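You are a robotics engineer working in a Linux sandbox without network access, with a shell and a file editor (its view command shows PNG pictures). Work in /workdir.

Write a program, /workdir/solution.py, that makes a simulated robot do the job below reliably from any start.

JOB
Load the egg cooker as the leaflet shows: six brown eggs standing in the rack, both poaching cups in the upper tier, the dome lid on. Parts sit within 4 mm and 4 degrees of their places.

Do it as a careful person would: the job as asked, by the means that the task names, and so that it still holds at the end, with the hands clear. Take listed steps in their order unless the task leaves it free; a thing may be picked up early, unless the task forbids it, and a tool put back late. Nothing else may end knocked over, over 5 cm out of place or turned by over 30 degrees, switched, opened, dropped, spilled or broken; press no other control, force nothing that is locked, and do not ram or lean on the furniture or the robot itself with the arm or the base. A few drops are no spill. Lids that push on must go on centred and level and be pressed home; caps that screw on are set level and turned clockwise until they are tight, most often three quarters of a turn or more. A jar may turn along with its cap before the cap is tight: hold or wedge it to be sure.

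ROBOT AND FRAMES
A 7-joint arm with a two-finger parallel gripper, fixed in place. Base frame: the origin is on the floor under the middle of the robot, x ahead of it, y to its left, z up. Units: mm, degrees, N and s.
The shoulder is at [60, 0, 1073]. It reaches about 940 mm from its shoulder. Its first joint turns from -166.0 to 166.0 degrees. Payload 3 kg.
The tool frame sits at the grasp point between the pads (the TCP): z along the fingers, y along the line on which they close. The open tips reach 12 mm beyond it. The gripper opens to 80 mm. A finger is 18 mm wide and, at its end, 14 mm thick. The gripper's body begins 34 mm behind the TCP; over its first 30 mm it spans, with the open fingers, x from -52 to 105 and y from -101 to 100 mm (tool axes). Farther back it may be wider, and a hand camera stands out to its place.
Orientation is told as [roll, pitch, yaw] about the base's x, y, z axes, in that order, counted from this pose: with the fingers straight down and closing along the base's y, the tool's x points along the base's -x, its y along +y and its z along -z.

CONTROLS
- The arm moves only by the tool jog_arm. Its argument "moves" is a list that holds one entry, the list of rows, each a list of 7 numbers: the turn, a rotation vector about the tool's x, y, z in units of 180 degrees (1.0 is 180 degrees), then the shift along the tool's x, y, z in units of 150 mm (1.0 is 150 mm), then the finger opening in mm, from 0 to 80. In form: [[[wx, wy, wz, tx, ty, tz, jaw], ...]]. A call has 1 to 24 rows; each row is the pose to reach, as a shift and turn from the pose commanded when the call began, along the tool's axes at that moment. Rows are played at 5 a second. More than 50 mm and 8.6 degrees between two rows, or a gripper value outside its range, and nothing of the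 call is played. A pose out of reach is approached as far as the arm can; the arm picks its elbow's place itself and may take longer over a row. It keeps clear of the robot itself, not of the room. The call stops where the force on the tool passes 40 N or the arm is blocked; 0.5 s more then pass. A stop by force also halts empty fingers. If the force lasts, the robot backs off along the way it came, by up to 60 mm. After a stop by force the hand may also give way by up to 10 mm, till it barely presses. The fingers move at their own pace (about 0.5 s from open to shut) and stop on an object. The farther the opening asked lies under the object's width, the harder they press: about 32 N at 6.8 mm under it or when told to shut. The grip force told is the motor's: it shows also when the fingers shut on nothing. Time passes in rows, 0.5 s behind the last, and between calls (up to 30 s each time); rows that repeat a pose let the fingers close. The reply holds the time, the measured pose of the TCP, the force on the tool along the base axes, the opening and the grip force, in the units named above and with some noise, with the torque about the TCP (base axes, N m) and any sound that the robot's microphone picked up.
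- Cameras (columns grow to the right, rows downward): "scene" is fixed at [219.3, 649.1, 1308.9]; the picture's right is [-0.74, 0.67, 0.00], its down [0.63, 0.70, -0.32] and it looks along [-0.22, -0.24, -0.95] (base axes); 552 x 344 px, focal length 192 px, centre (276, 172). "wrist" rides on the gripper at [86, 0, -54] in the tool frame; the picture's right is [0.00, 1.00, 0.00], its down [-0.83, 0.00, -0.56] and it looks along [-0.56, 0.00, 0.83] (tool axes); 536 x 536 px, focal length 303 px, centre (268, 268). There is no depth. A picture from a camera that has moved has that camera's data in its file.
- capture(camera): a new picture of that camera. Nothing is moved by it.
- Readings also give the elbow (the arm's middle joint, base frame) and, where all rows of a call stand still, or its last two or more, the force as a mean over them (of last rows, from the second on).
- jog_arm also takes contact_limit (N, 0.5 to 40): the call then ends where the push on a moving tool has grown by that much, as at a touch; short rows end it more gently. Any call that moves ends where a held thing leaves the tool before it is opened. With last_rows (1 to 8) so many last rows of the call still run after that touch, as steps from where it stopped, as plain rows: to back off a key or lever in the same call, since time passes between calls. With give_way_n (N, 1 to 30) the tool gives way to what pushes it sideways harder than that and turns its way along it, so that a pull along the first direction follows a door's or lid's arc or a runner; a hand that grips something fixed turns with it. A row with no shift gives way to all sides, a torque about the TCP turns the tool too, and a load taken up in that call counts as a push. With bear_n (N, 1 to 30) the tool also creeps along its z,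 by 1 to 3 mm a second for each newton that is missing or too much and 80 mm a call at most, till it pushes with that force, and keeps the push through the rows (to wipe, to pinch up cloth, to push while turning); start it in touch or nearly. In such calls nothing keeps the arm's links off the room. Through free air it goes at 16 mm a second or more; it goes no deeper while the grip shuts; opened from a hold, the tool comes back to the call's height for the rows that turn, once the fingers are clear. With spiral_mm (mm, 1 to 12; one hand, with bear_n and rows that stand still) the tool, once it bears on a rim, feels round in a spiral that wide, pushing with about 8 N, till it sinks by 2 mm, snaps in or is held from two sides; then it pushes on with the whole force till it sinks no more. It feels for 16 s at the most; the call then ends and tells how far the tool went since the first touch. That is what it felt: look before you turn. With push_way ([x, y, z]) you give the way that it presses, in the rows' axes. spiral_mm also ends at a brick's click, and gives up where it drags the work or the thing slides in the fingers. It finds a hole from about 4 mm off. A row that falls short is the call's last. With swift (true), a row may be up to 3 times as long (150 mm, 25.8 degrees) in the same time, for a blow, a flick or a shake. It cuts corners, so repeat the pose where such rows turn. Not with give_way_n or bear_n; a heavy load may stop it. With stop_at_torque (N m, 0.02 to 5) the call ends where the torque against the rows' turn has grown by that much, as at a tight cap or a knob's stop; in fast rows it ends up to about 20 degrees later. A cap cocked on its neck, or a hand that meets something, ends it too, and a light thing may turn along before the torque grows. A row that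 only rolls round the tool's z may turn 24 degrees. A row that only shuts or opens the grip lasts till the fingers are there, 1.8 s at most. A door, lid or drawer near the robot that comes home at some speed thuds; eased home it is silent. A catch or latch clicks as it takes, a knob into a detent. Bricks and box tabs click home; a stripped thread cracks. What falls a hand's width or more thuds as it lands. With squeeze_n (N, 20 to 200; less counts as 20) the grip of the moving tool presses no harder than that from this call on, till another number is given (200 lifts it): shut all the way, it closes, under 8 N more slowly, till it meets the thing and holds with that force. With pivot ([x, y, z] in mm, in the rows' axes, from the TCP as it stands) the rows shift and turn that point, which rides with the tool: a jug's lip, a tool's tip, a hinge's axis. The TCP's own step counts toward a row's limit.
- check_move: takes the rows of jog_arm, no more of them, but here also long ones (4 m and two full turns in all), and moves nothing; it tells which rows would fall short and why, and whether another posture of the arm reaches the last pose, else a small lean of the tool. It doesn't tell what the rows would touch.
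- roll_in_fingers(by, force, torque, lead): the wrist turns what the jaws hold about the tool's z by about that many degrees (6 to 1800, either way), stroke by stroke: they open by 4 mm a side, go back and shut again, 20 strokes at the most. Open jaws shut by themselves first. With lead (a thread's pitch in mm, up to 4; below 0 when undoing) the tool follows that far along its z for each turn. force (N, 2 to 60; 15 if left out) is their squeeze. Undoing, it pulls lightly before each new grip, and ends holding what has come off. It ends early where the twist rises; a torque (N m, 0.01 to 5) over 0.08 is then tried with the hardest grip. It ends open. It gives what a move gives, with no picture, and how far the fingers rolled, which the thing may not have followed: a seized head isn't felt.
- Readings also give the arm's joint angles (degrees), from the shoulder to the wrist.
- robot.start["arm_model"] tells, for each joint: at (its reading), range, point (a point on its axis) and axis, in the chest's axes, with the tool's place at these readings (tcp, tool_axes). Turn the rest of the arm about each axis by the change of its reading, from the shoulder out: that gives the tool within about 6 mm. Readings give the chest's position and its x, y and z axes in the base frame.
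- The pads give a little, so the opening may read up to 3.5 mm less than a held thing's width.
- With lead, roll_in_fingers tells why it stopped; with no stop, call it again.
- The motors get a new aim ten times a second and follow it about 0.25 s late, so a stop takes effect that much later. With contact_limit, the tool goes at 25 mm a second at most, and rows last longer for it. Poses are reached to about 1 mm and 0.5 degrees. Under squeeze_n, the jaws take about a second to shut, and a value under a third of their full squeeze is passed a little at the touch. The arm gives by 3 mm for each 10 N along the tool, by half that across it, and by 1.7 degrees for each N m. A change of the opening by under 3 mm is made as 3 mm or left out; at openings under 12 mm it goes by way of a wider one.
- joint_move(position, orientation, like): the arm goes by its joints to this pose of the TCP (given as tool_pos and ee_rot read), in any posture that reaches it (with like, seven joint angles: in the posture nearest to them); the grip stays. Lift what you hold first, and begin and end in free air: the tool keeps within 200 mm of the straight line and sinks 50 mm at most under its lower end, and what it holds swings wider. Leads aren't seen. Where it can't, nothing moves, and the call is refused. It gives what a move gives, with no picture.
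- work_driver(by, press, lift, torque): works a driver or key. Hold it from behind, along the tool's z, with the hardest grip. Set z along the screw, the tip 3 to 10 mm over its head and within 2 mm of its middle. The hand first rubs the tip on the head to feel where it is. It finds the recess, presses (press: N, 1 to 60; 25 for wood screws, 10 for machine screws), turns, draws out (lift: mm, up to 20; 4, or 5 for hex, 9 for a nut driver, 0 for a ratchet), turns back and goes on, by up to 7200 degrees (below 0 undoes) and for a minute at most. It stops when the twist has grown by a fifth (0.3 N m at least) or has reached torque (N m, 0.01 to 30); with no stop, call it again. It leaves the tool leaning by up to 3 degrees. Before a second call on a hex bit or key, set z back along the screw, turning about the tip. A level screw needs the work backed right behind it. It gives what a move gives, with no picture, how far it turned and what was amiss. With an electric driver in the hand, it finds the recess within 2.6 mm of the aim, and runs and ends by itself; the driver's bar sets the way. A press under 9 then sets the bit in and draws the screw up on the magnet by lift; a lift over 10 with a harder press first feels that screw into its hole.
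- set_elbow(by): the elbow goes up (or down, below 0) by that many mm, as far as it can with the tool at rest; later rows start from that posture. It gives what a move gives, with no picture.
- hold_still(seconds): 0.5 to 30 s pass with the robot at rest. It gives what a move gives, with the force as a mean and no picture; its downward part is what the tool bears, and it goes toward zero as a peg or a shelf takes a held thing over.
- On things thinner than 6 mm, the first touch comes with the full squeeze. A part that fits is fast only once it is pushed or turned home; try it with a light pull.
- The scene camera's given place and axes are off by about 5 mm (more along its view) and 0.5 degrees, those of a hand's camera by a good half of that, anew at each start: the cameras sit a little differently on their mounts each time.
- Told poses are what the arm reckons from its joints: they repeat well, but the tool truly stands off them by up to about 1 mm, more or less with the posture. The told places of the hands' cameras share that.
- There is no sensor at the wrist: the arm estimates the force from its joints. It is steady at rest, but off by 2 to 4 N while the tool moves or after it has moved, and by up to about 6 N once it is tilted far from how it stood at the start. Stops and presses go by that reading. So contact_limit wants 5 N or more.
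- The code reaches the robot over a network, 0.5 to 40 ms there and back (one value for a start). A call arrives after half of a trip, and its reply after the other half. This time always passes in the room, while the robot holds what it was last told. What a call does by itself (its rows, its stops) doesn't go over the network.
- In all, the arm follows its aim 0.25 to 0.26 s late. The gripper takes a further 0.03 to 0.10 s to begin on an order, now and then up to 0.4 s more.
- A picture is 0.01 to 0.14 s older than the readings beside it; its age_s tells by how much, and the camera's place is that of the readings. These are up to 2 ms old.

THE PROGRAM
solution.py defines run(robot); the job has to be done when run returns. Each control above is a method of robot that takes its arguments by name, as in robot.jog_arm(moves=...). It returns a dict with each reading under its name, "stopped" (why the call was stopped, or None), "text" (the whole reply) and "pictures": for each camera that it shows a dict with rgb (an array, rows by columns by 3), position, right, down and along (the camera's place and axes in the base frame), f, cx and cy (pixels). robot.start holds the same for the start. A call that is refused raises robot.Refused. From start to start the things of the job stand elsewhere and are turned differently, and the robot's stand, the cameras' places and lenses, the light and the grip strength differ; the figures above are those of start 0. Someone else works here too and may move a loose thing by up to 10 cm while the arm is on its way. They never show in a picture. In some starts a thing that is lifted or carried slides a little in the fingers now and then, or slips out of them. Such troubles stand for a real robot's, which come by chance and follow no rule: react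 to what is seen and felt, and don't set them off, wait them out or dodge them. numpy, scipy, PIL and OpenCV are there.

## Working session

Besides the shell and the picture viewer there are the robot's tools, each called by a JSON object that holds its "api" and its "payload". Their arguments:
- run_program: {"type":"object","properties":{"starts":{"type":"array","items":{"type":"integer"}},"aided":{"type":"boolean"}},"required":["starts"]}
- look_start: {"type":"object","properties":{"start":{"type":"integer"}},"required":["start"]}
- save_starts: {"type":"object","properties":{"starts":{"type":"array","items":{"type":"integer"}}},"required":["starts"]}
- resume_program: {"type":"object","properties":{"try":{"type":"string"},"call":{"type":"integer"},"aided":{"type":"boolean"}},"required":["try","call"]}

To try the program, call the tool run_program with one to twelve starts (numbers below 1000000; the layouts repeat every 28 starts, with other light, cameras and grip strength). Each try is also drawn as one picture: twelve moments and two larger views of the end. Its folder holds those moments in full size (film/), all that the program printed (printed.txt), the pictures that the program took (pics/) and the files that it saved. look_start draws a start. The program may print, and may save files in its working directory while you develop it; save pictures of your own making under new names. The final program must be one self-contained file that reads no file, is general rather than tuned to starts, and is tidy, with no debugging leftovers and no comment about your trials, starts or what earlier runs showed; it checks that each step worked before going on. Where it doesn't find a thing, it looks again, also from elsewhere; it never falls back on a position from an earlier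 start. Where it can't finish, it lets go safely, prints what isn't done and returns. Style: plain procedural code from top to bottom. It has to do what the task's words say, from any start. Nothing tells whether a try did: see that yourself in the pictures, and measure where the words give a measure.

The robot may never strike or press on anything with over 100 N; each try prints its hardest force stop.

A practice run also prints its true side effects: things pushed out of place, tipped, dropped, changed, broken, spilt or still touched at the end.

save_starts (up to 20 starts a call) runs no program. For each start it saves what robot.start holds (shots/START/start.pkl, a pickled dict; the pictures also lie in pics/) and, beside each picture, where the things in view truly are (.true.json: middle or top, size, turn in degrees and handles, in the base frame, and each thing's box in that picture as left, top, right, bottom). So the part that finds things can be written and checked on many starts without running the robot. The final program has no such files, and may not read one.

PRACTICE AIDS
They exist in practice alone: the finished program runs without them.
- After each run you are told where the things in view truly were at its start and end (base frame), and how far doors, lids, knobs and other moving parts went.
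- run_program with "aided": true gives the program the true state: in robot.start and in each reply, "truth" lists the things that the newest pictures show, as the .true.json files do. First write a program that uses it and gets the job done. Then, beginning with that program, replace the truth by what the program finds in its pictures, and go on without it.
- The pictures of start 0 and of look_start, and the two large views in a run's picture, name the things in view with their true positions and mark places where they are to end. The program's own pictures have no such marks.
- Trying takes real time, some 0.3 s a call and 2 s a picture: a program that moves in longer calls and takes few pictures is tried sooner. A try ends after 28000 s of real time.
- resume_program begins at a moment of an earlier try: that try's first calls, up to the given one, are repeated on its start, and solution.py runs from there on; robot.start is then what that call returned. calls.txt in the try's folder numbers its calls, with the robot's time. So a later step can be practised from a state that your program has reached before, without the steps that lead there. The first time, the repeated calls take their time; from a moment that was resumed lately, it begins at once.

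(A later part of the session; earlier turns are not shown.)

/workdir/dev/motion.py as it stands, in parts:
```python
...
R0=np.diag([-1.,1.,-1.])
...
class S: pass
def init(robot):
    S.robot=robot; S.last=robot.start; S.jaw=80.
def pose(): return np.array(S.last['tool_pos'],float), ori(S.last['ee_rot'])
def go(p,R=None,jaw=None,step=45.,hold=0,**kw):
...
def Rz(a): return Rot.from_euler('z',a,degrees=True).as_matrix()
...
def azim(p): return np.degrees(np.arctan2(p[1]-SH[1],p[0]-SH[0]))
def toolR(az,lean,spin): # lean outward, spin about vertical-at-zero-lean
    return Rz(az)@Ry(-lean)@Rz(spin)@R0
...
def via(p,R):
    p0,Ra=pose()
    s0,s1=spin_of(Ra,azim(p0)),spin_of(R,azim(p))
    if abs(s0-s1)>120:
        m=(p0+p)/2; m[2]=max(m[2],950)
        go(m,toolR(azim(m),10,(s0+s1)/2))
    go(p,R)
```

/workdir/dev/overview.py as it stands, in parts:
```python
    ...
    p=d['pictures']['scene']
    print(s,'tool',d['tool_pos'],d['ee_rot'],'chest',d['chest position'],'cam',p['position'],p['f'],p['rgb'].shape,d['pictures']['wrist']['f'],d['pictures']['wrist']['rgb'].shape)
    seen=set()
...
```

View /workdir/dev/m.png

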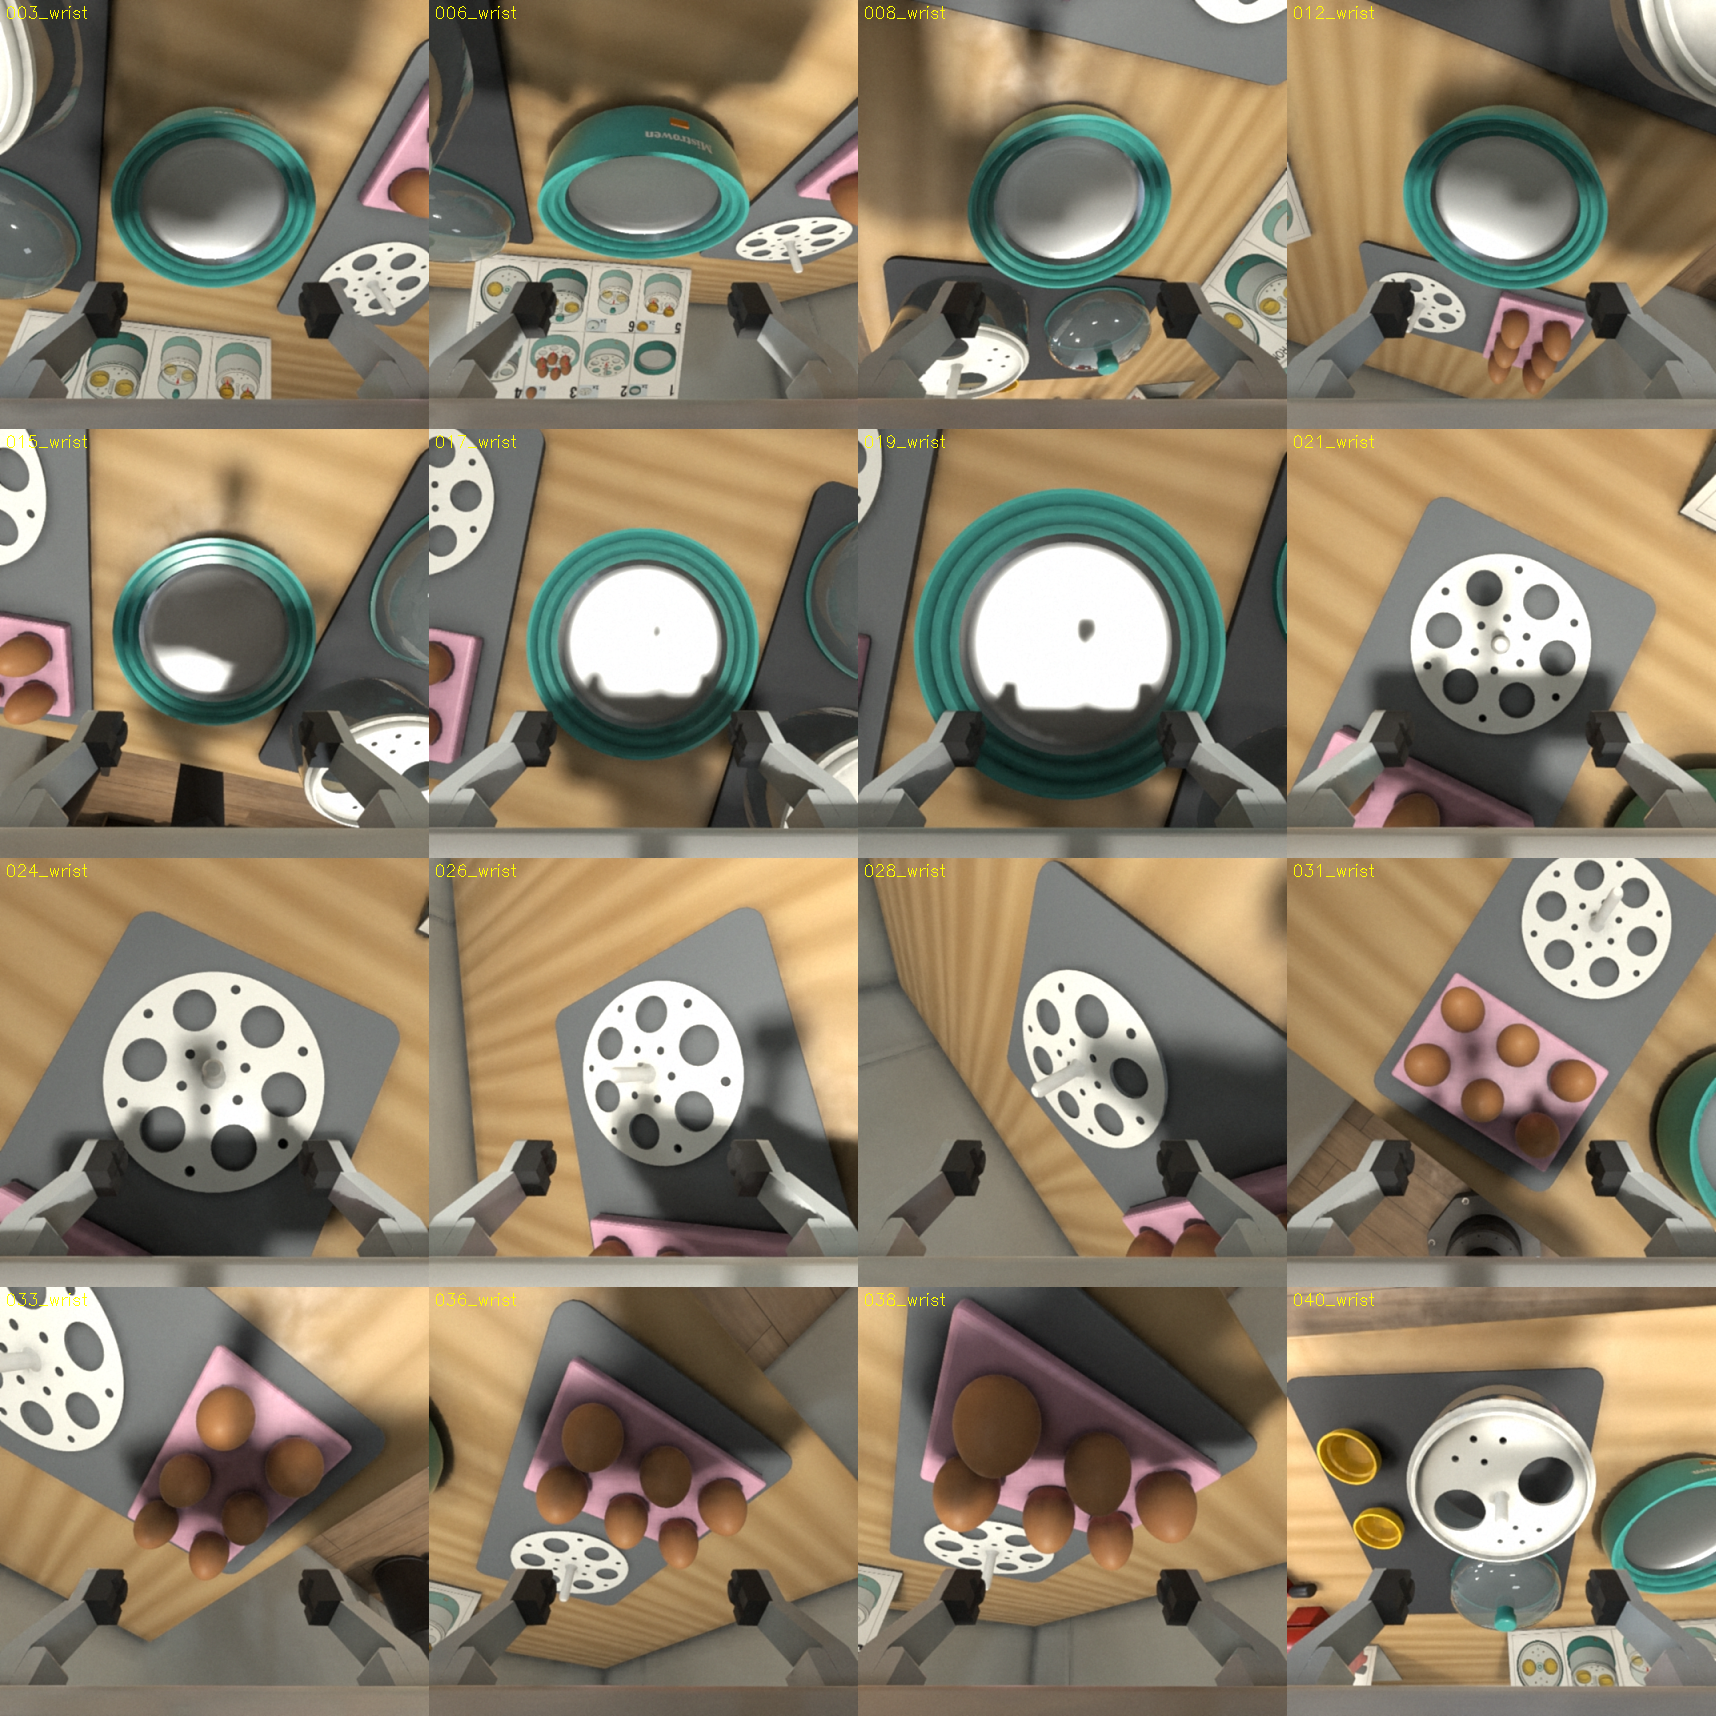

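View /workdir/dev/m2.png

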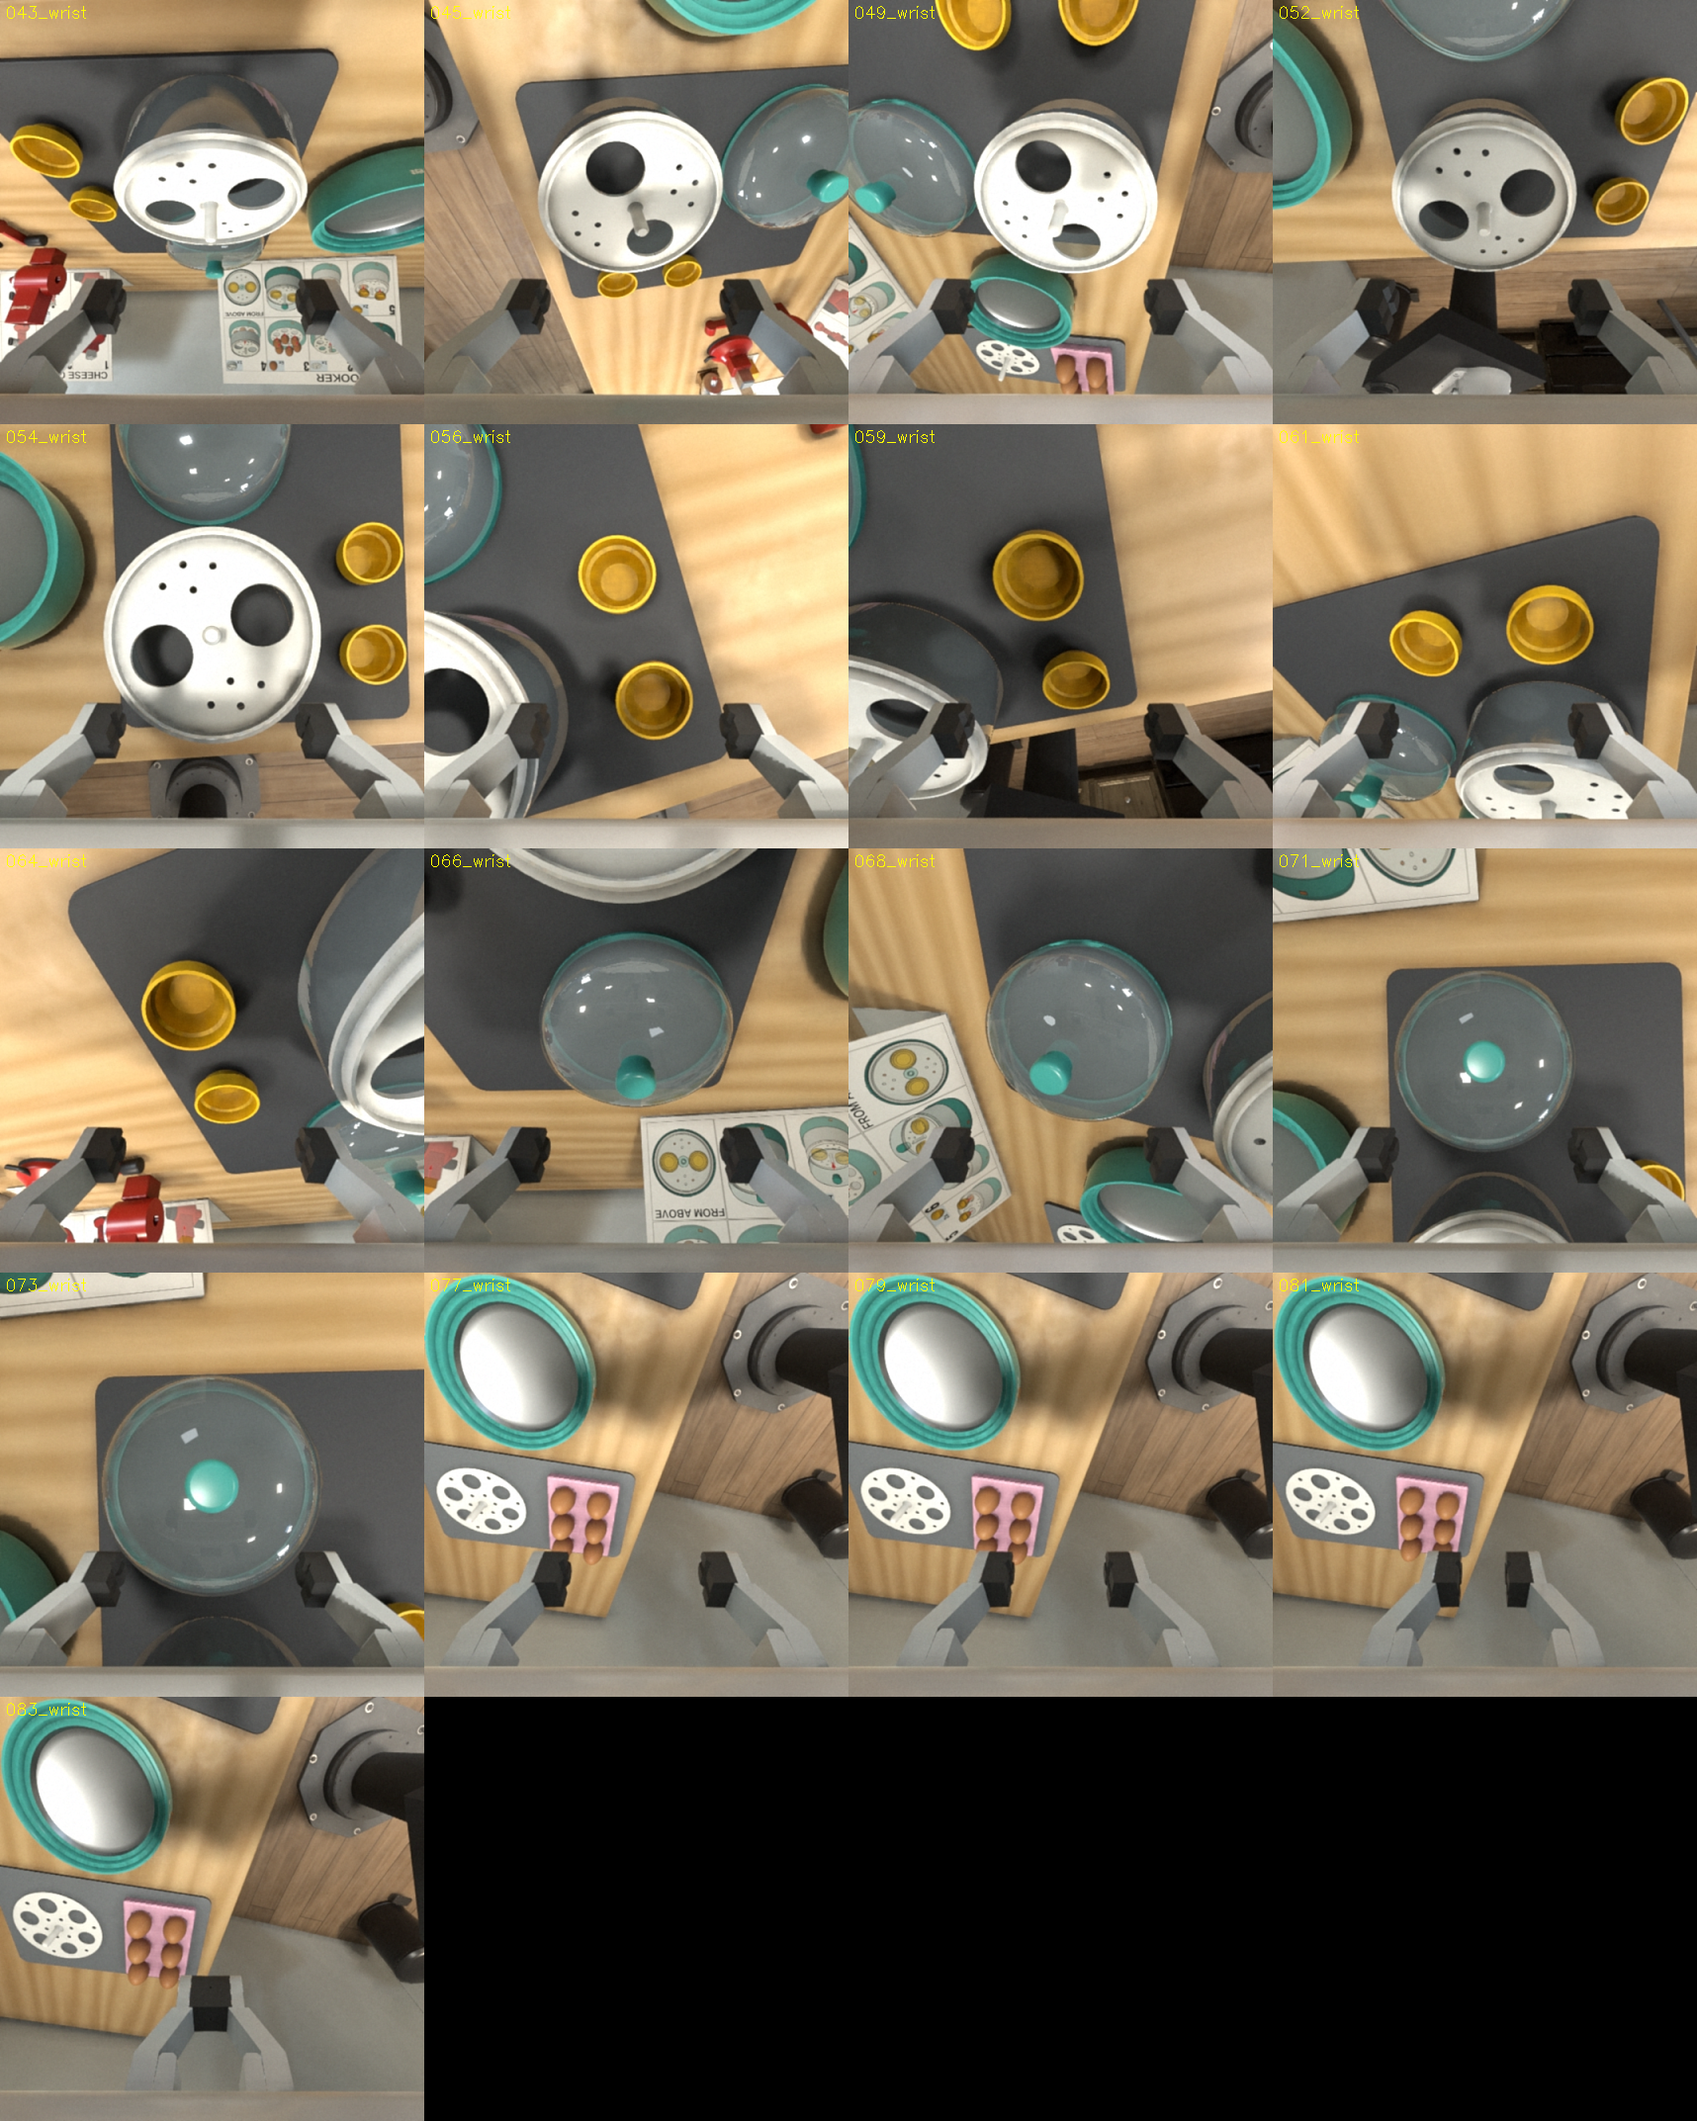

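```bash
cd /workdir; cat > dev/geo.py <<'E'
import numpy as np, cv2, json, glob
from scipy.spatial.transform import Rotation as Rot
from scipy.optimize import least_squares
from scipy.ndimage import map_coordinates
def load(run,n,cam='wrist'):
    f=glob.glob(f'runs/{run}*/pics/{n:03d}_{cam}.png')[0]
    d=json.load(open(f[:-4]+'.json')); d['rgb']=cv2.imread(f)[:,:,::-1].copy(); return d
def camera(p,c):
    R=np.array([p['right'],p['down'],p['along']]).T
    return np.array(p['position'])+R@c[:3], R@Rot.from_rotvec(c[3:6],degrees=True).as_matrix()
def proj(p,c,X):
    o,R=camera(p,c); q=(np.asarray(X)-o)@R
    u=q[...,:2]/q[...,2:]
    if len(c)>6: u=u*(1+c[6]+c[7]*(u**2).sum(-1,keepdims=True))
    return u*p['f']+[p['cx']-.5,p['cy']-.5]
def back(p,c,uv,z):
    o,R=camera(p,c); uv=np.asarray(uv,float)
    d=np.concatenate([(uv-[p['cx']-.5,p['cy']-.5])/p['f'],np.ones(uv.shape[:-1]+(1,))],-1)@R.T
    return o+d*((z-o[2])/d[...,2:])
def circ(x,y,z,r,n=120):
    a=np.arange(n)*2*np.pi/n
    return np.c_[x+r*np.cos(a),y+r*np.sin(a),np.full(n,z)]
def edges(p,c,X,ch,sign,reach):
    u=proj(p,c,X); t=np.roll(u,-1,0)-np.roll(u,1,0); n=np.c_[t[:,1],-t[:,0]]; n/=np.linalg.norm(n,axis=1,keepdims=True)
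    if ((u-u.mean(0))*n).sum()<0: n=-n
    s=np.arange(-reach,reach+.01,.25)
    q=u[:,None]+s[None,:,None]*n[:,None]
    v=lambda q: map_coordinates(ch,[q[...,1],q[...,0]],order=1,mode='nearest')
    g=(v(q+n[:,None]*.75)-v(q-n[:,None]*.75))
    g=np.abs(g) if sign==0 else g*sign
    k=g.argmax(1); ok=(k>0)&(k<len(s)-1)&(u>3).all(1)&(u[:,0]<532)&(u[:,1]<490)
    w=np.clip(g-0.6*g.max(1,keepdims=True),0,None)*(np.abs(s[None]-s[k][:,None])<1.6)
    sk=(w*s).sum(1)/np.maximum(w.sum(1),1e-9)
    return u+n*sk[:,None],n,ok,g.max(1)
E
cat > dev/cal.py <<'E'
import sys; sys.path.insert(0,'dev')
from geo import *
def blobs(p,c,ctr,z,R,rmin,rmax):
    s=.4; g=np.arange(-R,R,s); X=np.dstack([*np.meshgrid(g+ctr[0],g+ctr[1]),np.full((len(g),len(g)),z)])
    u=proj(p,c,X).astype('f4'); im=cv2.remap(p['rgb'].min(2),u[...,0],u[...,1],cv2.INTER_LINEAR)
    bg=cv2.morphologyEx(im,cv2.MORPH_CLOSE,np.ones((31,31)))
    m=(im<0.6*bg).astype('u1'); n,l,st,ce=cv2.connectedComponentsWithStats(m)
    return [(ce[i]*s-R+ctr,np.sqrt(st[i,4]/np.pi)*s) for i in range(1,n) if rmin<np.sqrt(st[i,4]/np.pi)*s<rmax and np.hypot(*(ce[i]*s-R))<R and .7<st[i,2]/st[i,3]<1.4]
c=np.zeros(6)
for n,ctr,z in [(54,(497,385),820),(40,(497,385),820),(21,(274,855),752),(24,(274,855),752)]:
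    p=load('005',n); b=blobs(p,c,np.array(ctr),z,76,1.5,4.5)
    m=np.mean([x[0] for x in b],0); print(n,len(b),m)
    for x,r in b: d=x-m; print('   r %.1f a %.1f  rad %.2f'%(np.hypot(*d),np.degrees(np.arctan2(d[1],d[0])),r))
E
python3 dev/cal.py
```

```text
54 8 [494.54393944 384.66810144]
   r 53.8 a -93.9  rad 2.89
   r 59.1 a -116.8  rad 2.81
   r 53.9 a -139.7  rad 2.78
   r 38.1 a -116.9  rad 2.86
   r 38.1 a 63.3  rad 2.78
   r 53.7 a 40.2  rad 2.75
   r 59.1 a 63.1  rad 2.80
   r 53.8 a 86.1  rad 2.78
40 8 [496.19704256 384.85221496]
   r 54.5 a -94.0  rad 2.80
   r 59.8 a -116.9  rad 2.82
   r 54.4 a -139.8  rad 2.79
   r 38.6 a -116.8  rad 2.79
   r 38.6 a 63.1  rad 2.37
   r 54.4 a 40.2  rad 2.28
   r 59.7 a 63.1  rad 2.28
   r 54.6 a 86.0  rad 2.49
21 12 [272.06402032 853.26111714]
   r 65.7 a -118.1  rad 3.42
   r 65.7 a -58.1  rad 3.41
   r 23.3 a -118.5  rad 3.26
   r 23.2 a -58.3  rad 3.19
   r 65.6 a -177.9  rad 3.24
   r 23.2 a -178.0  rad 3.32
   r 23.2 a 1.9  rad 3.11
   r 65.8 a 1.9  rad 3.18
   r 23.2 a 121.8  rad 3.38
   r 23.2 a 62.0  rad 3.25
   r 65.9 a 121.9  rad 3.23
   r 65.8 a 61.9  rad 3.19
24 12 [272.49468591 853.59325493]
   r 65.4 a -118.1  rad 3.48
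   r 65.3 a -58.1  rad 3.50
   r 23.1 a -118.4  rad 3.51
   r 23.1 a -58.1  rad 3.35
   r 65.3 a -178.1  rad 3.39
   r 23.1 a -178.2  rad 3.33
   r 23.1 a 1.9  rad 3.37
   r 65.3 a 1.9  rad 3.40
   r 22.9 a 121.7  rad 3.48
   r 23.0 a 62.0  rad 3.39
   r 65.3 a 121.9  rad 3.35
   r 65.3 a 61.9  rad 3.34
```

```bash
cd /workdir; cat > dev/cal2.py <<'E'
import sys; sys.path.insert(0,'dev')
from geo import *
from scipy.sparse import lil_matrix
P={n:load('005',n) for n in [3,6,8,12,15,17,19,21,24,26,28,31,33,40,43,45,49,52,54,56,59,61,64,66,68,71,73]}
par=dict(c0=0,c1=0,c2=0,c3=0,c4=0,c5=0,c6=0,c7=0,tx=497,ty=385,ta=-27,tz=820,t1=38.5,t2=59.5,t3=54.2,t3a=23,ts=2.8,tR=45,tr=26,
 rx=274,ry=855,ra=-28,rz=752,rR=50,rr=15.5,r1=23,r2=65.3,rs=3.3,ro=80)
names=list(par); x=np.array([par[k] for k in names],float)
def at(x,y,r,a): return x+r*np.cos(np.radians(a)),y+r*np.sin(np.radians(a))
def model(x):
    q=dict(zip(names,x)); T=[];K=[]
    for h in (90,270):
        for r,a in ((q['t1'],0),(q['t2'],0),(q['t3'],q['t3a']),(q['t3'],-q['t3a'])):
            T.append((circ(*at(q['tx'],q['ty'],r,q['ta']+h+a),q['tz'],q['ts'],12),1))
        T.append((circ(*at(q['tx'],q['ty'],q['tR'],q['ta']+h+90),q['tz'],q['tr'],60),1))
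    for h in range(0,360,60):
        K.append((circ(*at(q['rx'],q['ry'],q['rR'],q['ra']+h),q['rz'],q['rr'],36),1))
        for r in (q['r1'],q['r2']): K.append((circ(*at(q['rx'],q['ry'],r,q['ra']+h+30),q['rz'],q['rs'],12),1))
    K.append((circ(q['rx'],q['ry'],q['rz'],q['ro'],120),-1))
    return T,K
use={40:0,45:0,49:0,52:0,54:0,21:1,24:1,26:1,31:1}
for it,reach in enumerate((9,7,5,3,3,2,2)):
    obs=[]; M=model(x)
    for n,k in use.items():
        ch=cv2.GaussianBlur(P[n]['rgb'].min(2).astype('f4'),(0,0),.6)
        for j,(X,sg) in enumerate(M[k]):
            if len(X)==12 and it<2: continue
            e,nn,ok,g=edges(P[n],x[:8],X,ch,sg,reach)
            # only the near side of holes (top edge is the silhouette)
            o,_=camera(P[n],x[:8]); out=(X-X.mean(0))[:,:2]; out/=np.linalg.norm(out,axis=1,keepdims=True); v=o-X; v/=np.linalg.norm(v,axis=1,keepdims=True)
            ok&=(g>12)&((out*v[:,:2]).sum(1)*sg>-0.08)
            obs.append((n,k,j,e,nn,ok))
    x0=x.copy()
    def res(x):
        M=model(x); return np.concatenate([(((proj(P[n],x[:8],M[k][j][0])-e)*nn).sum(1))[ok] for n,k,j,e,nn,ok in obs]+[(x-x0)*.02,x[6:8]*(1e4 if it<5 else 0)])
    r=least_squares(res,x,loss='soft_l1',f_scale=.3); x=r.x
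    print(it,np.median(np.abs(r.fun)),{k:round(float(v),3) for k,v in zip(names,x)} if it>=4 else '')
    if it==4: np.save('dev/c005.npy',x[:6])
E
python3 dev/cal2.py
```

```text
0 0.17072883471831996 
1 0.11248328842655658 
2 0.15390666859588037 
3 0.12155761316159464 
4 0.12092303899971765 {'c0': 0.198, 'c1': -0.672, 'c2': -7.814, 'c3': 0.023, 'c4': 0.075, 'c5': -0.014, 'c6': 0.0, 'c7': 0.0, 'tx': 495.57, 'ty': 384.851, 'ta': -26.828, 'tz': 819.315, 't1': 39.995, 't2': 61.924, 't3': 56.433, 't3a': 22.941, 'ts': 2.884, 'tR': 44.041, 'tr': 25.506, 'rx': 272.94, 'ry': 853.956, 'ra': -28.083, 'rz': 753.061, 'rR': 51.993, 'rr': 16.132, 'r1': 23.947, 'r2': 67.984, 'rs': 3.492, 'ro': 80.174}
5 0.11775654608682477 {'c0': 0.124, 'c1': -0.49, 'c2': -8.81, 'c3': 0.071, 'c4': 0.096, 'c5': -0.01, 'c6': 0.005, 'c7': -0.0, 'tx': 495.567, 'ty': 384.852, 'ta': -26.826, 'tz': 819.264, 't1': 39.974, 't2': 61.896, 't3': 56.404, 't3a': 22.94, 'ts': 2.875, 'tR': 44.027, 'tr': 25.49, 'rx': 272.938, 'ry': 853.943, 'ra': -28.093, 'rz': 752.992, 'rR': 51.998, 'rr': 16.128, 'r1': 23.949, 'r2': 67.999, 'rs': 3.489, 'ro': 80.197}
6 0.11650930487454518 {'c0': 0.127, 'c1': -0.495, 'c2': -8.808, 'c3': 0.07, 'c4': 0.095, 'c5': -0.011, 'c6': 0.005, 'c7': -0.0, 'tx': 495.567, 'ty': 384.851, 'ta': -26.826, 'tz': 819.267, 't1': 39.975, 't2': 61.898, 't3': 56.405, 't3a': 22.939, 'ts': 2.875, 'tR': 44.027, 'tr': 25.491, 'rx': 272.938, 'ry': 853.943, 'ra': -28.093, 'rz': 752.993, 'rR': 51.998, 'rr': 16.128, 'r1': 23.951, 'r2': 68.0, 'rs': 3.49, 'ro': 80.198}
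```

```bash
cd /workdir; cat > dev/side.py <<'E'
import sys; sys.path.insert(0,'dev')
from geo import *
def side(p,c,ctr,r0,r1,z0,z1,s=0.2):
    o,_=camera(p,c); v=np.array(ctr)-o[:2]; v/=np.linalg.norm(v); t=np.array([v[1],-v[0]])
    a,z=np.meshgrid(np.arange(r0,r1,s),np.arange(z1,z0,-s))
    X=np.dstack([ctr[0]+a*t[0],ctr[1]+a*t[1],z]); u=proj(p,c,X).astype('f4')
    im=cv2.remap(p['rgb'][:,:,::-1],u[...,0],u[...,1],cv2.INTER_CUBIC)
    for zz in range(int(np.ceil(z0/10)*10),z1,10):
        y=int((z1-zz)/s); cv2.line(im,(0,y),(12,y),(0,0,255),1); cv2.putText(im,str(zz),(14,y+4),0,.4,(0,0,255),1)
    for rr in range(int(np.ceil(r0/10)*10),r1,10):
        xx=int((rr-r0)/s); cv2.line(im,(xx,0),(xx,12),(0,0,255),1); cv2.putText(im,str(rr),(xx-8,24),0,.4,(0,0,255),1)
    return im
if __name__=='__main__':
    c=np.load('dev/c005.npy')
    ims=[side(load('005',28),c,(272.9,854),-30,30,735,815,.15),side(load('005',43),c,(495.6,384.9),-30,30,790,870,.15),side(load('005',66),c,(647,527),-30,30,780,860,.15),side(load('005',68),c,(647,527),-30,30,780,860,.15)]
    a=np.hstack(ims)
    b=np.hstack([cv2.resize(load('005',n)['rgb'][y:y+178,x:x+267,::-1],(800,533),interpolation=cv2.INTER_CUBIC) for n,x,y in ((6,130,140),(43,130,130))])
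    d=np.hstack([cv2.resize(load('005',n)['rgb'][y:y+178,x:x+267,::-1],(800,533),interpolation=cv2.INTER_CUBIC) for n,x,y in ((61,130,170),(64,269,200))])
    cv2.imwrite('dev/m.png',np.vstack([a[:,:1600],b,d]))
E
python3 dev/side.py
```

```text
(no output)
```

View /workdir/dev/m.png

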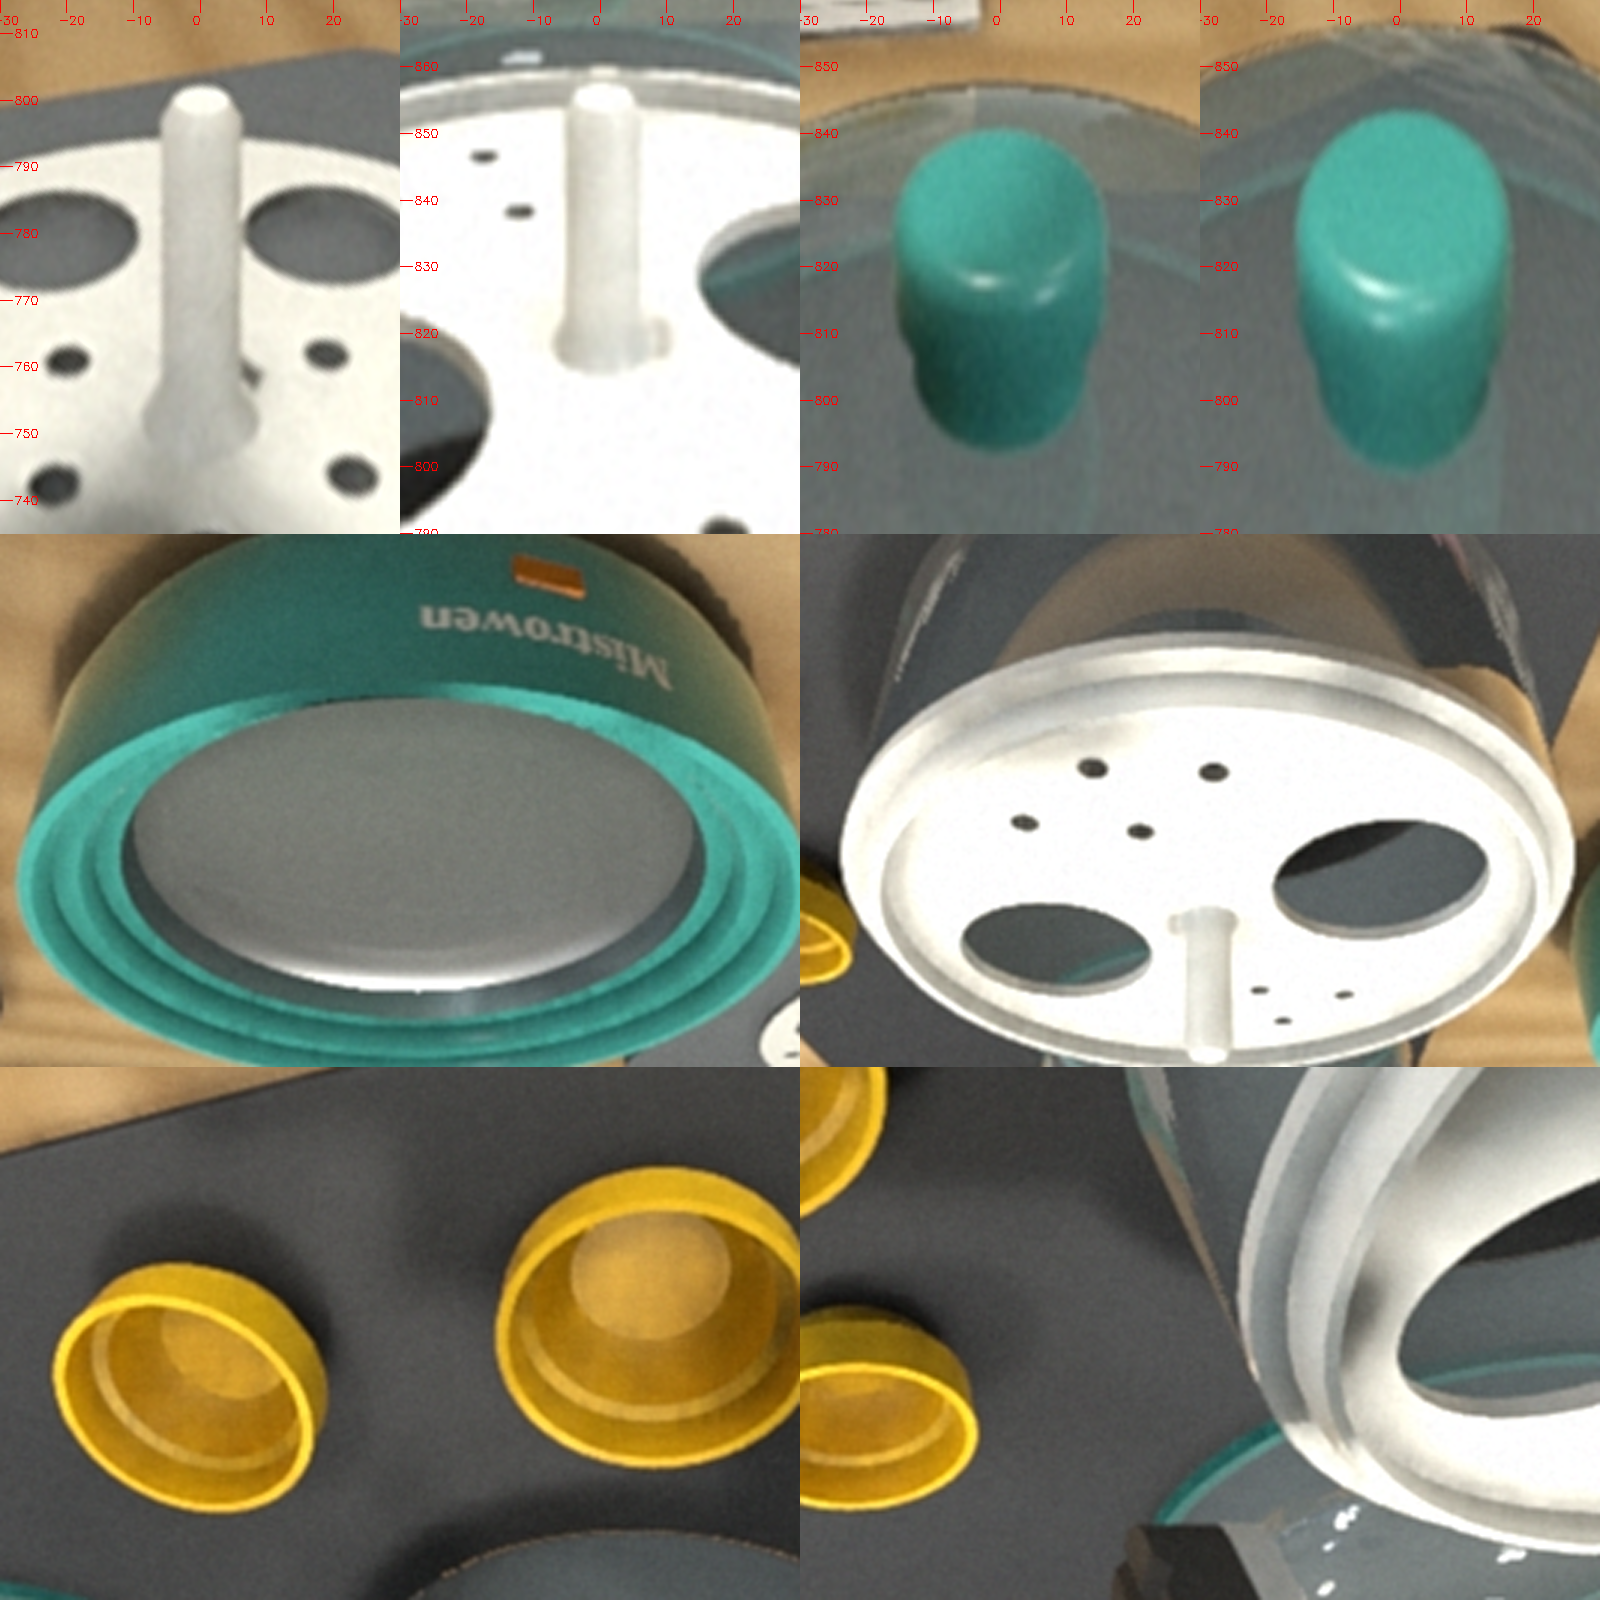

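```bash
cd /workdir; cat > dev/rings.py <<'E'
import sys; sys.path.insert(0,'dev')
from geo import *
c=np.load('dev/c005.npy')
def fit(views,x0,chf,sign,sel=None,run='005',fix=False):
    P=[load(run,n) for n in views]; x=np.array(x0,float)
    for reach in (4,3,2,1.5):
        obs=[]
        for p in P:
            X=circ(*x); ch=cv2.GaussianBlur(chf(p['rgb'].astype('f4')),(0,0),.7)
            e,nn,ok,g=edges(p,c,X,ch,sign,reach); o,_=camera(p,c)
            out=(X-X.mean(0))[:,:2]/x[3]; v=o-X; v/=np.linalg.norm(v,axis=1,keepdims=True); s=(out*v[:,:2]).sum(1)
            if sel is not None: ok&=sel(s)
            obs.append((p,e,nn,ok&(g>3)))
        r=least_squares(lambda x:np.concatenate([((proj(p,c,circ(*x))-e)*nn).sum(1)[ok] for p,e,nn,ok in obs]),x,loss='soft_l1',f_scale=.3); x=r.x
    return np.round(x,2),round(np.median(np.abs(r.fun)),2),len(r.fun)
teal=lambda a:a[...,1]-a[...,0]
yel=lambda a:a[...,0]-a[...,2]
B=[3,6,8,12,15,17,19]
print('base outer',fit(B,[403,611,800,95],teal,-1,lambda s:s<0.0))
print('base inner',fit(B,[403,611,782,74],teal,1,lambda s:s<0.3))
print('tier outer',fit([40,43,45,49,52,54],[495.6,384.9,819,88],lambda a:a.min(2),-1,lambda s:s<0))
for q in ((587,251),(660,319)):
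  print('cup',fit([56,59,61,64],[*q,777,29],yel,-1,lambda s:s<0))
print('knob',fit([66,68,71,73],[647,527,827,15.5],teal,-1,lambda s:s<0.1))
print('lid ring',fit([66,68,71,73],[647,527,750,88],teal,-1,lambda s:s>-.5))
def rz(views,ctr,rs,zs,chf):
    tot=[]
    for n in views:
        p=load('005',n); ch=cv2.GaussianBlur(chf(p['rgb'].astype('f4')),(0,0),.6); o,_=camera(p,c)
        a0=np.arctan2(ctr[1]-o[1],ctr[0]-o[0]); a=a0+np.linspace(-.6,.6,40)
        R,Z,A=np.meshgrid(rs,zs,a); u=proj(p,c,np.stack([ctr[0]+R*np.cos(A),ctr[1]+R*np.sin(A),Z],-1))
        tot.append(map_coordinates(ch,[u[...,1],u[...,0]],order=1).mean(2))
    return tot
t=rz([17,15,6],(403,611),np.arange(65,100,.08),np.arange(805,770,-.08),lambda a:a[...,1])
t2=rz([54,45,43],(495.6,384.9),np.arange(65,100,.08),np.arange(835,800,-.08),lambda a:a[...,1])
def show(t,r0,z0):
    g=[np.abs(np.gradient(np.log(x+5),axis=1)) for x in t]; im=np.dstack([np.clip(x/np.percentile(x,96),0,1)*255 for x in g]).astype('u1').copy()
    for k in range(0,35,5):
        cv2.putText(im,str(r0+k),(int(k/.08),12),0,.4,(255,255,255)); cv2.line(im,(int(k/.08),0),(int(k/.08),20),(255,255,255))
        cv2.putText(im,str(z0-k),(0,int(k/.08)),0,.4,(255,255,255)); cv2.line(im,(0,int(k/.08)),(30,int(k/.08)),(255,255,255))
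    return im
cv2.imwrite('dev/m.png',np.hstack([show(t,65,805),show(t2,65,835)]))
E
python3 dev/rings.py
```

```text
base outer (array([402.78, 611.57, 801.31,  94.73]), np.float64(0.25), 676)
base inner (array([402.66, 611.63, 785.07,  74.88]), np.float64(0.21), 789)
tier outer (array([495.63, 384.87, 820.21,  87.72]), np.float64(0.34), 512)
cup (array([587.22, 251.41, 778.54,  29.15]), np.float64(0.21), 295)
cup (array([660.08, 319.74, 778.79,  29.11]), np.float64(0.17), 298)
knob (array([647.1 , 527.19, 828.55,  15.58]), np.float64(0.23), 379)
lid ring (array([647.08, 527.22, 751.48,  89.2 ]), np.float64(0.26), 230)
```

View /workdir/dev/m.png

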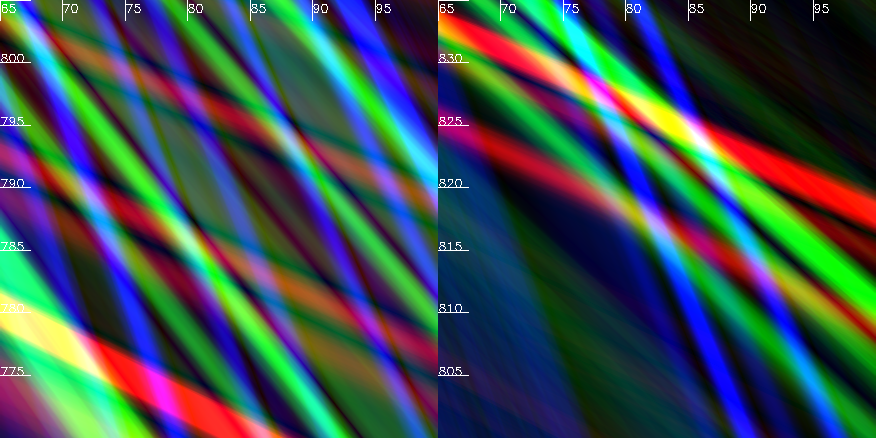

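```bash
cd /workdir; cat dev/motion.py > solution.py; cat >> solution.py <<'E'
def truth(tag,name=None):
    r=S.robot.capture(camera='wrist')
    t=r['truth']
    t=t['things'] if isinstance(t,dict) else t
    for x in t:
        if name and name in x['name']: print('   T',tag,x['name'],x['centre'],x['yaw'],x['tilt'],x['foot_top_z'])
    return t
def settle(p,R):
    go(p,R)
    for k in range(2):
        q,Q=pose()
        if np.linalg.norm(q-p)>0.6 or np.degrees(Rot.from_matrix(Q.T@R).magnitude())>.3: go(p,R)
def rel(dz,**k):
    p,R=pose(); return go(p+[0,0,dz],R,**k)
def grip(n):
    p,R=pose(); go(p,R,jaw=0,hold=5,squeeze_n=n)
def run(robot):
    init(robot)
    T=robot.start['truth']; T=T['things'] if isinstance(T,dict) else T
    get=lambda n,T=T:[x for x in T if n in x['name']]
    off=np.array([-1.1,-.6,0])
    B=get('base')[0]; b=np.array(B['centre'])+off; by=B['yaw']
    at=lambda p,z:np.array([p[0],p[1],z])
    go([300,500,1050],toolR(60,10,90))
    go([330,540,1080],toolR(60,34,180)); truth('survey')
    K=get('rack')[0]; k=np.array(K['centre'])+off
    R=toolR(azim(k),34,180)
    go(at(k,850),R,jaw=50); K=get('rack',truth('pre','rack'))[0]; k=np.array(K['centre'])+off
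    settle(at(k,815),R); settle(at(k,781),R); grip(40); truth('grip','rack')
    go(at(k,880),R); truth('lift','rack')
    d=(by-K['yaw']-(azim(b)-azim(k))+30)%60-30+azim(b)-azim(k); R=Rz(d)@R
    go(at(b,880),R); settle(at(b,840),R); truth('over','rack')
    rel(-30,step=4,contact_limit=6); truth('down','rack')
    rel(0,jaw=40,hold=3); rel(90); truth('placed','rack')
    eggs=sorted(get('brown'),key=lambda e:-e['centre'][0])
    for i,E in enumerate(eggs):
        e=np.array(E['centre'])+off
        yaw=E['yaw']+45+90*round((azim(e)-E['yaw']-45+30)/90)
        R=Rz(yaw)@R0
        via(at(e,900),R); go(at(e,850),R,jaw=54)
        t=get('brown',truth('pre')); E=min(t,key=lambda x:np.linalg.norm(np.array(x['centre'])-e)); print('   egg',E); e=np.array(E['centre'])+off
        settle(at(e,820),R); settle(at(e,783),R); grip(20); truth('grip')
        go(at(e,885),R); t=get('brown',truth('lift')); print('   egg',max(t,key=lambda x:x['centre'][2]))
        a=by+60*i; h=b+52*np.array([np.cos(np.radians(a)),np.sin(np.radians(a)),0])
        y2=a+90+180*round((azim(h)+30-a-90)/180); R=Rz(y2)@R0
        go(at(h,885),R); settle(at(h,825),R); t=get('brown',truth('over')); print('   egg',min(t,key=lambda x:np.linalg.norm(np.array(x['centre'])-h)))
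        rel(-25,step=3,contact_limit=5); t=get('brown',truth('down')); print('   egg',min(t,key=lambda x:np.linalg.norm(np.array(x['centre'])-h)))
        rel(0,jaw=50,hold=3); rel(90); t=get('brown',truth('placed')); print('   egg',min(t,key=lambda x:np.linalg.norm(np.array(x['centre'])-h)))
    K=get('tier')[0]; k=np.array(K['centre'])+off
    R=toolR(azim(k),34,180)
    via(at(b,930),toolR(azim(b),34,180)); truth('eggs','brown')
    go(at(k,930),R); go(at(k,900),R,jaw=50); K=get('tier',truth('pre','tier'))[0]; k=np.array(K['centre'])+off
    settle(at(k,870),R); settle(at(k,841),R); grip(60); truth('grip','tier')
    go(at(k,950),R); truth('lift','tier')
    d=by-K['yaw']; R=Rz(d)@R
    go(at(b,950),R); truth('high','tier'); settle(at(b,905),R); truth('over','tier')
    rel(-30,step=4,contact_limit=6); truth('down','tier')
    rel(0,jaw=40,hold=3); rel(80); truth('placed','tier')
    for i,C in enumerate(get('cup')):
        e=np.array(C['centre'])+off
        R=toolR(azim(e),0,180)
        go(at(e,960),R,jaw=76); go(at(e,840),R); t=get('cup',truth('pre','cup')); C=min(t,key=lambda x:np.linalg.norm(np.array(x['centre'])-e)); e=np.array(C['centre'])+off
        settle(at(e,800),R); settle(at(e,778),R); grip(20); truth('grip','cup')
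        go(at(e,950),R); truth('lift','cup')
        a=by+180*i; h=b+44*np.array([np.cos(np.radians(a)),np.sin(np.radians(a)),0])
        R=Rz(by+180)@R0
        go(at(h,950),R); settle(at(h,900),R); truth('over','cup')
        rel(-30,step=4,contact_limit=5); truth('down','cup')
        rel(0,jaw=68,hold=3); rel(80); truth('placed','cup')
    K=get('lid')[0]; k=np.array(K['centre'])+off
    R=toolR(azim(k),25,180)
    go(at(k,970),R); go(at(k,880),R,jaw=60); K=get('lid',truth('pre','lid'))[0]; k=np.array(K['centre'])+off
    settle(at(k,850),R); settle(at(k,823),R); grip(60); truth('grip','lid')
    go(at(k,1000),R); truth('lift','lid')
    R=toolR(azim(b),25,180)
    go(at(b,1000),R); truth('high','lid'); settle(at(b,960),R); truth('over','lid')
    rel(-35,step=4,contact_limit=8); truth('down','lid')
    rel(0,jaw=60,hold=3); rel(80); truth('placed',' ')
E
```

```text
(no output)
```

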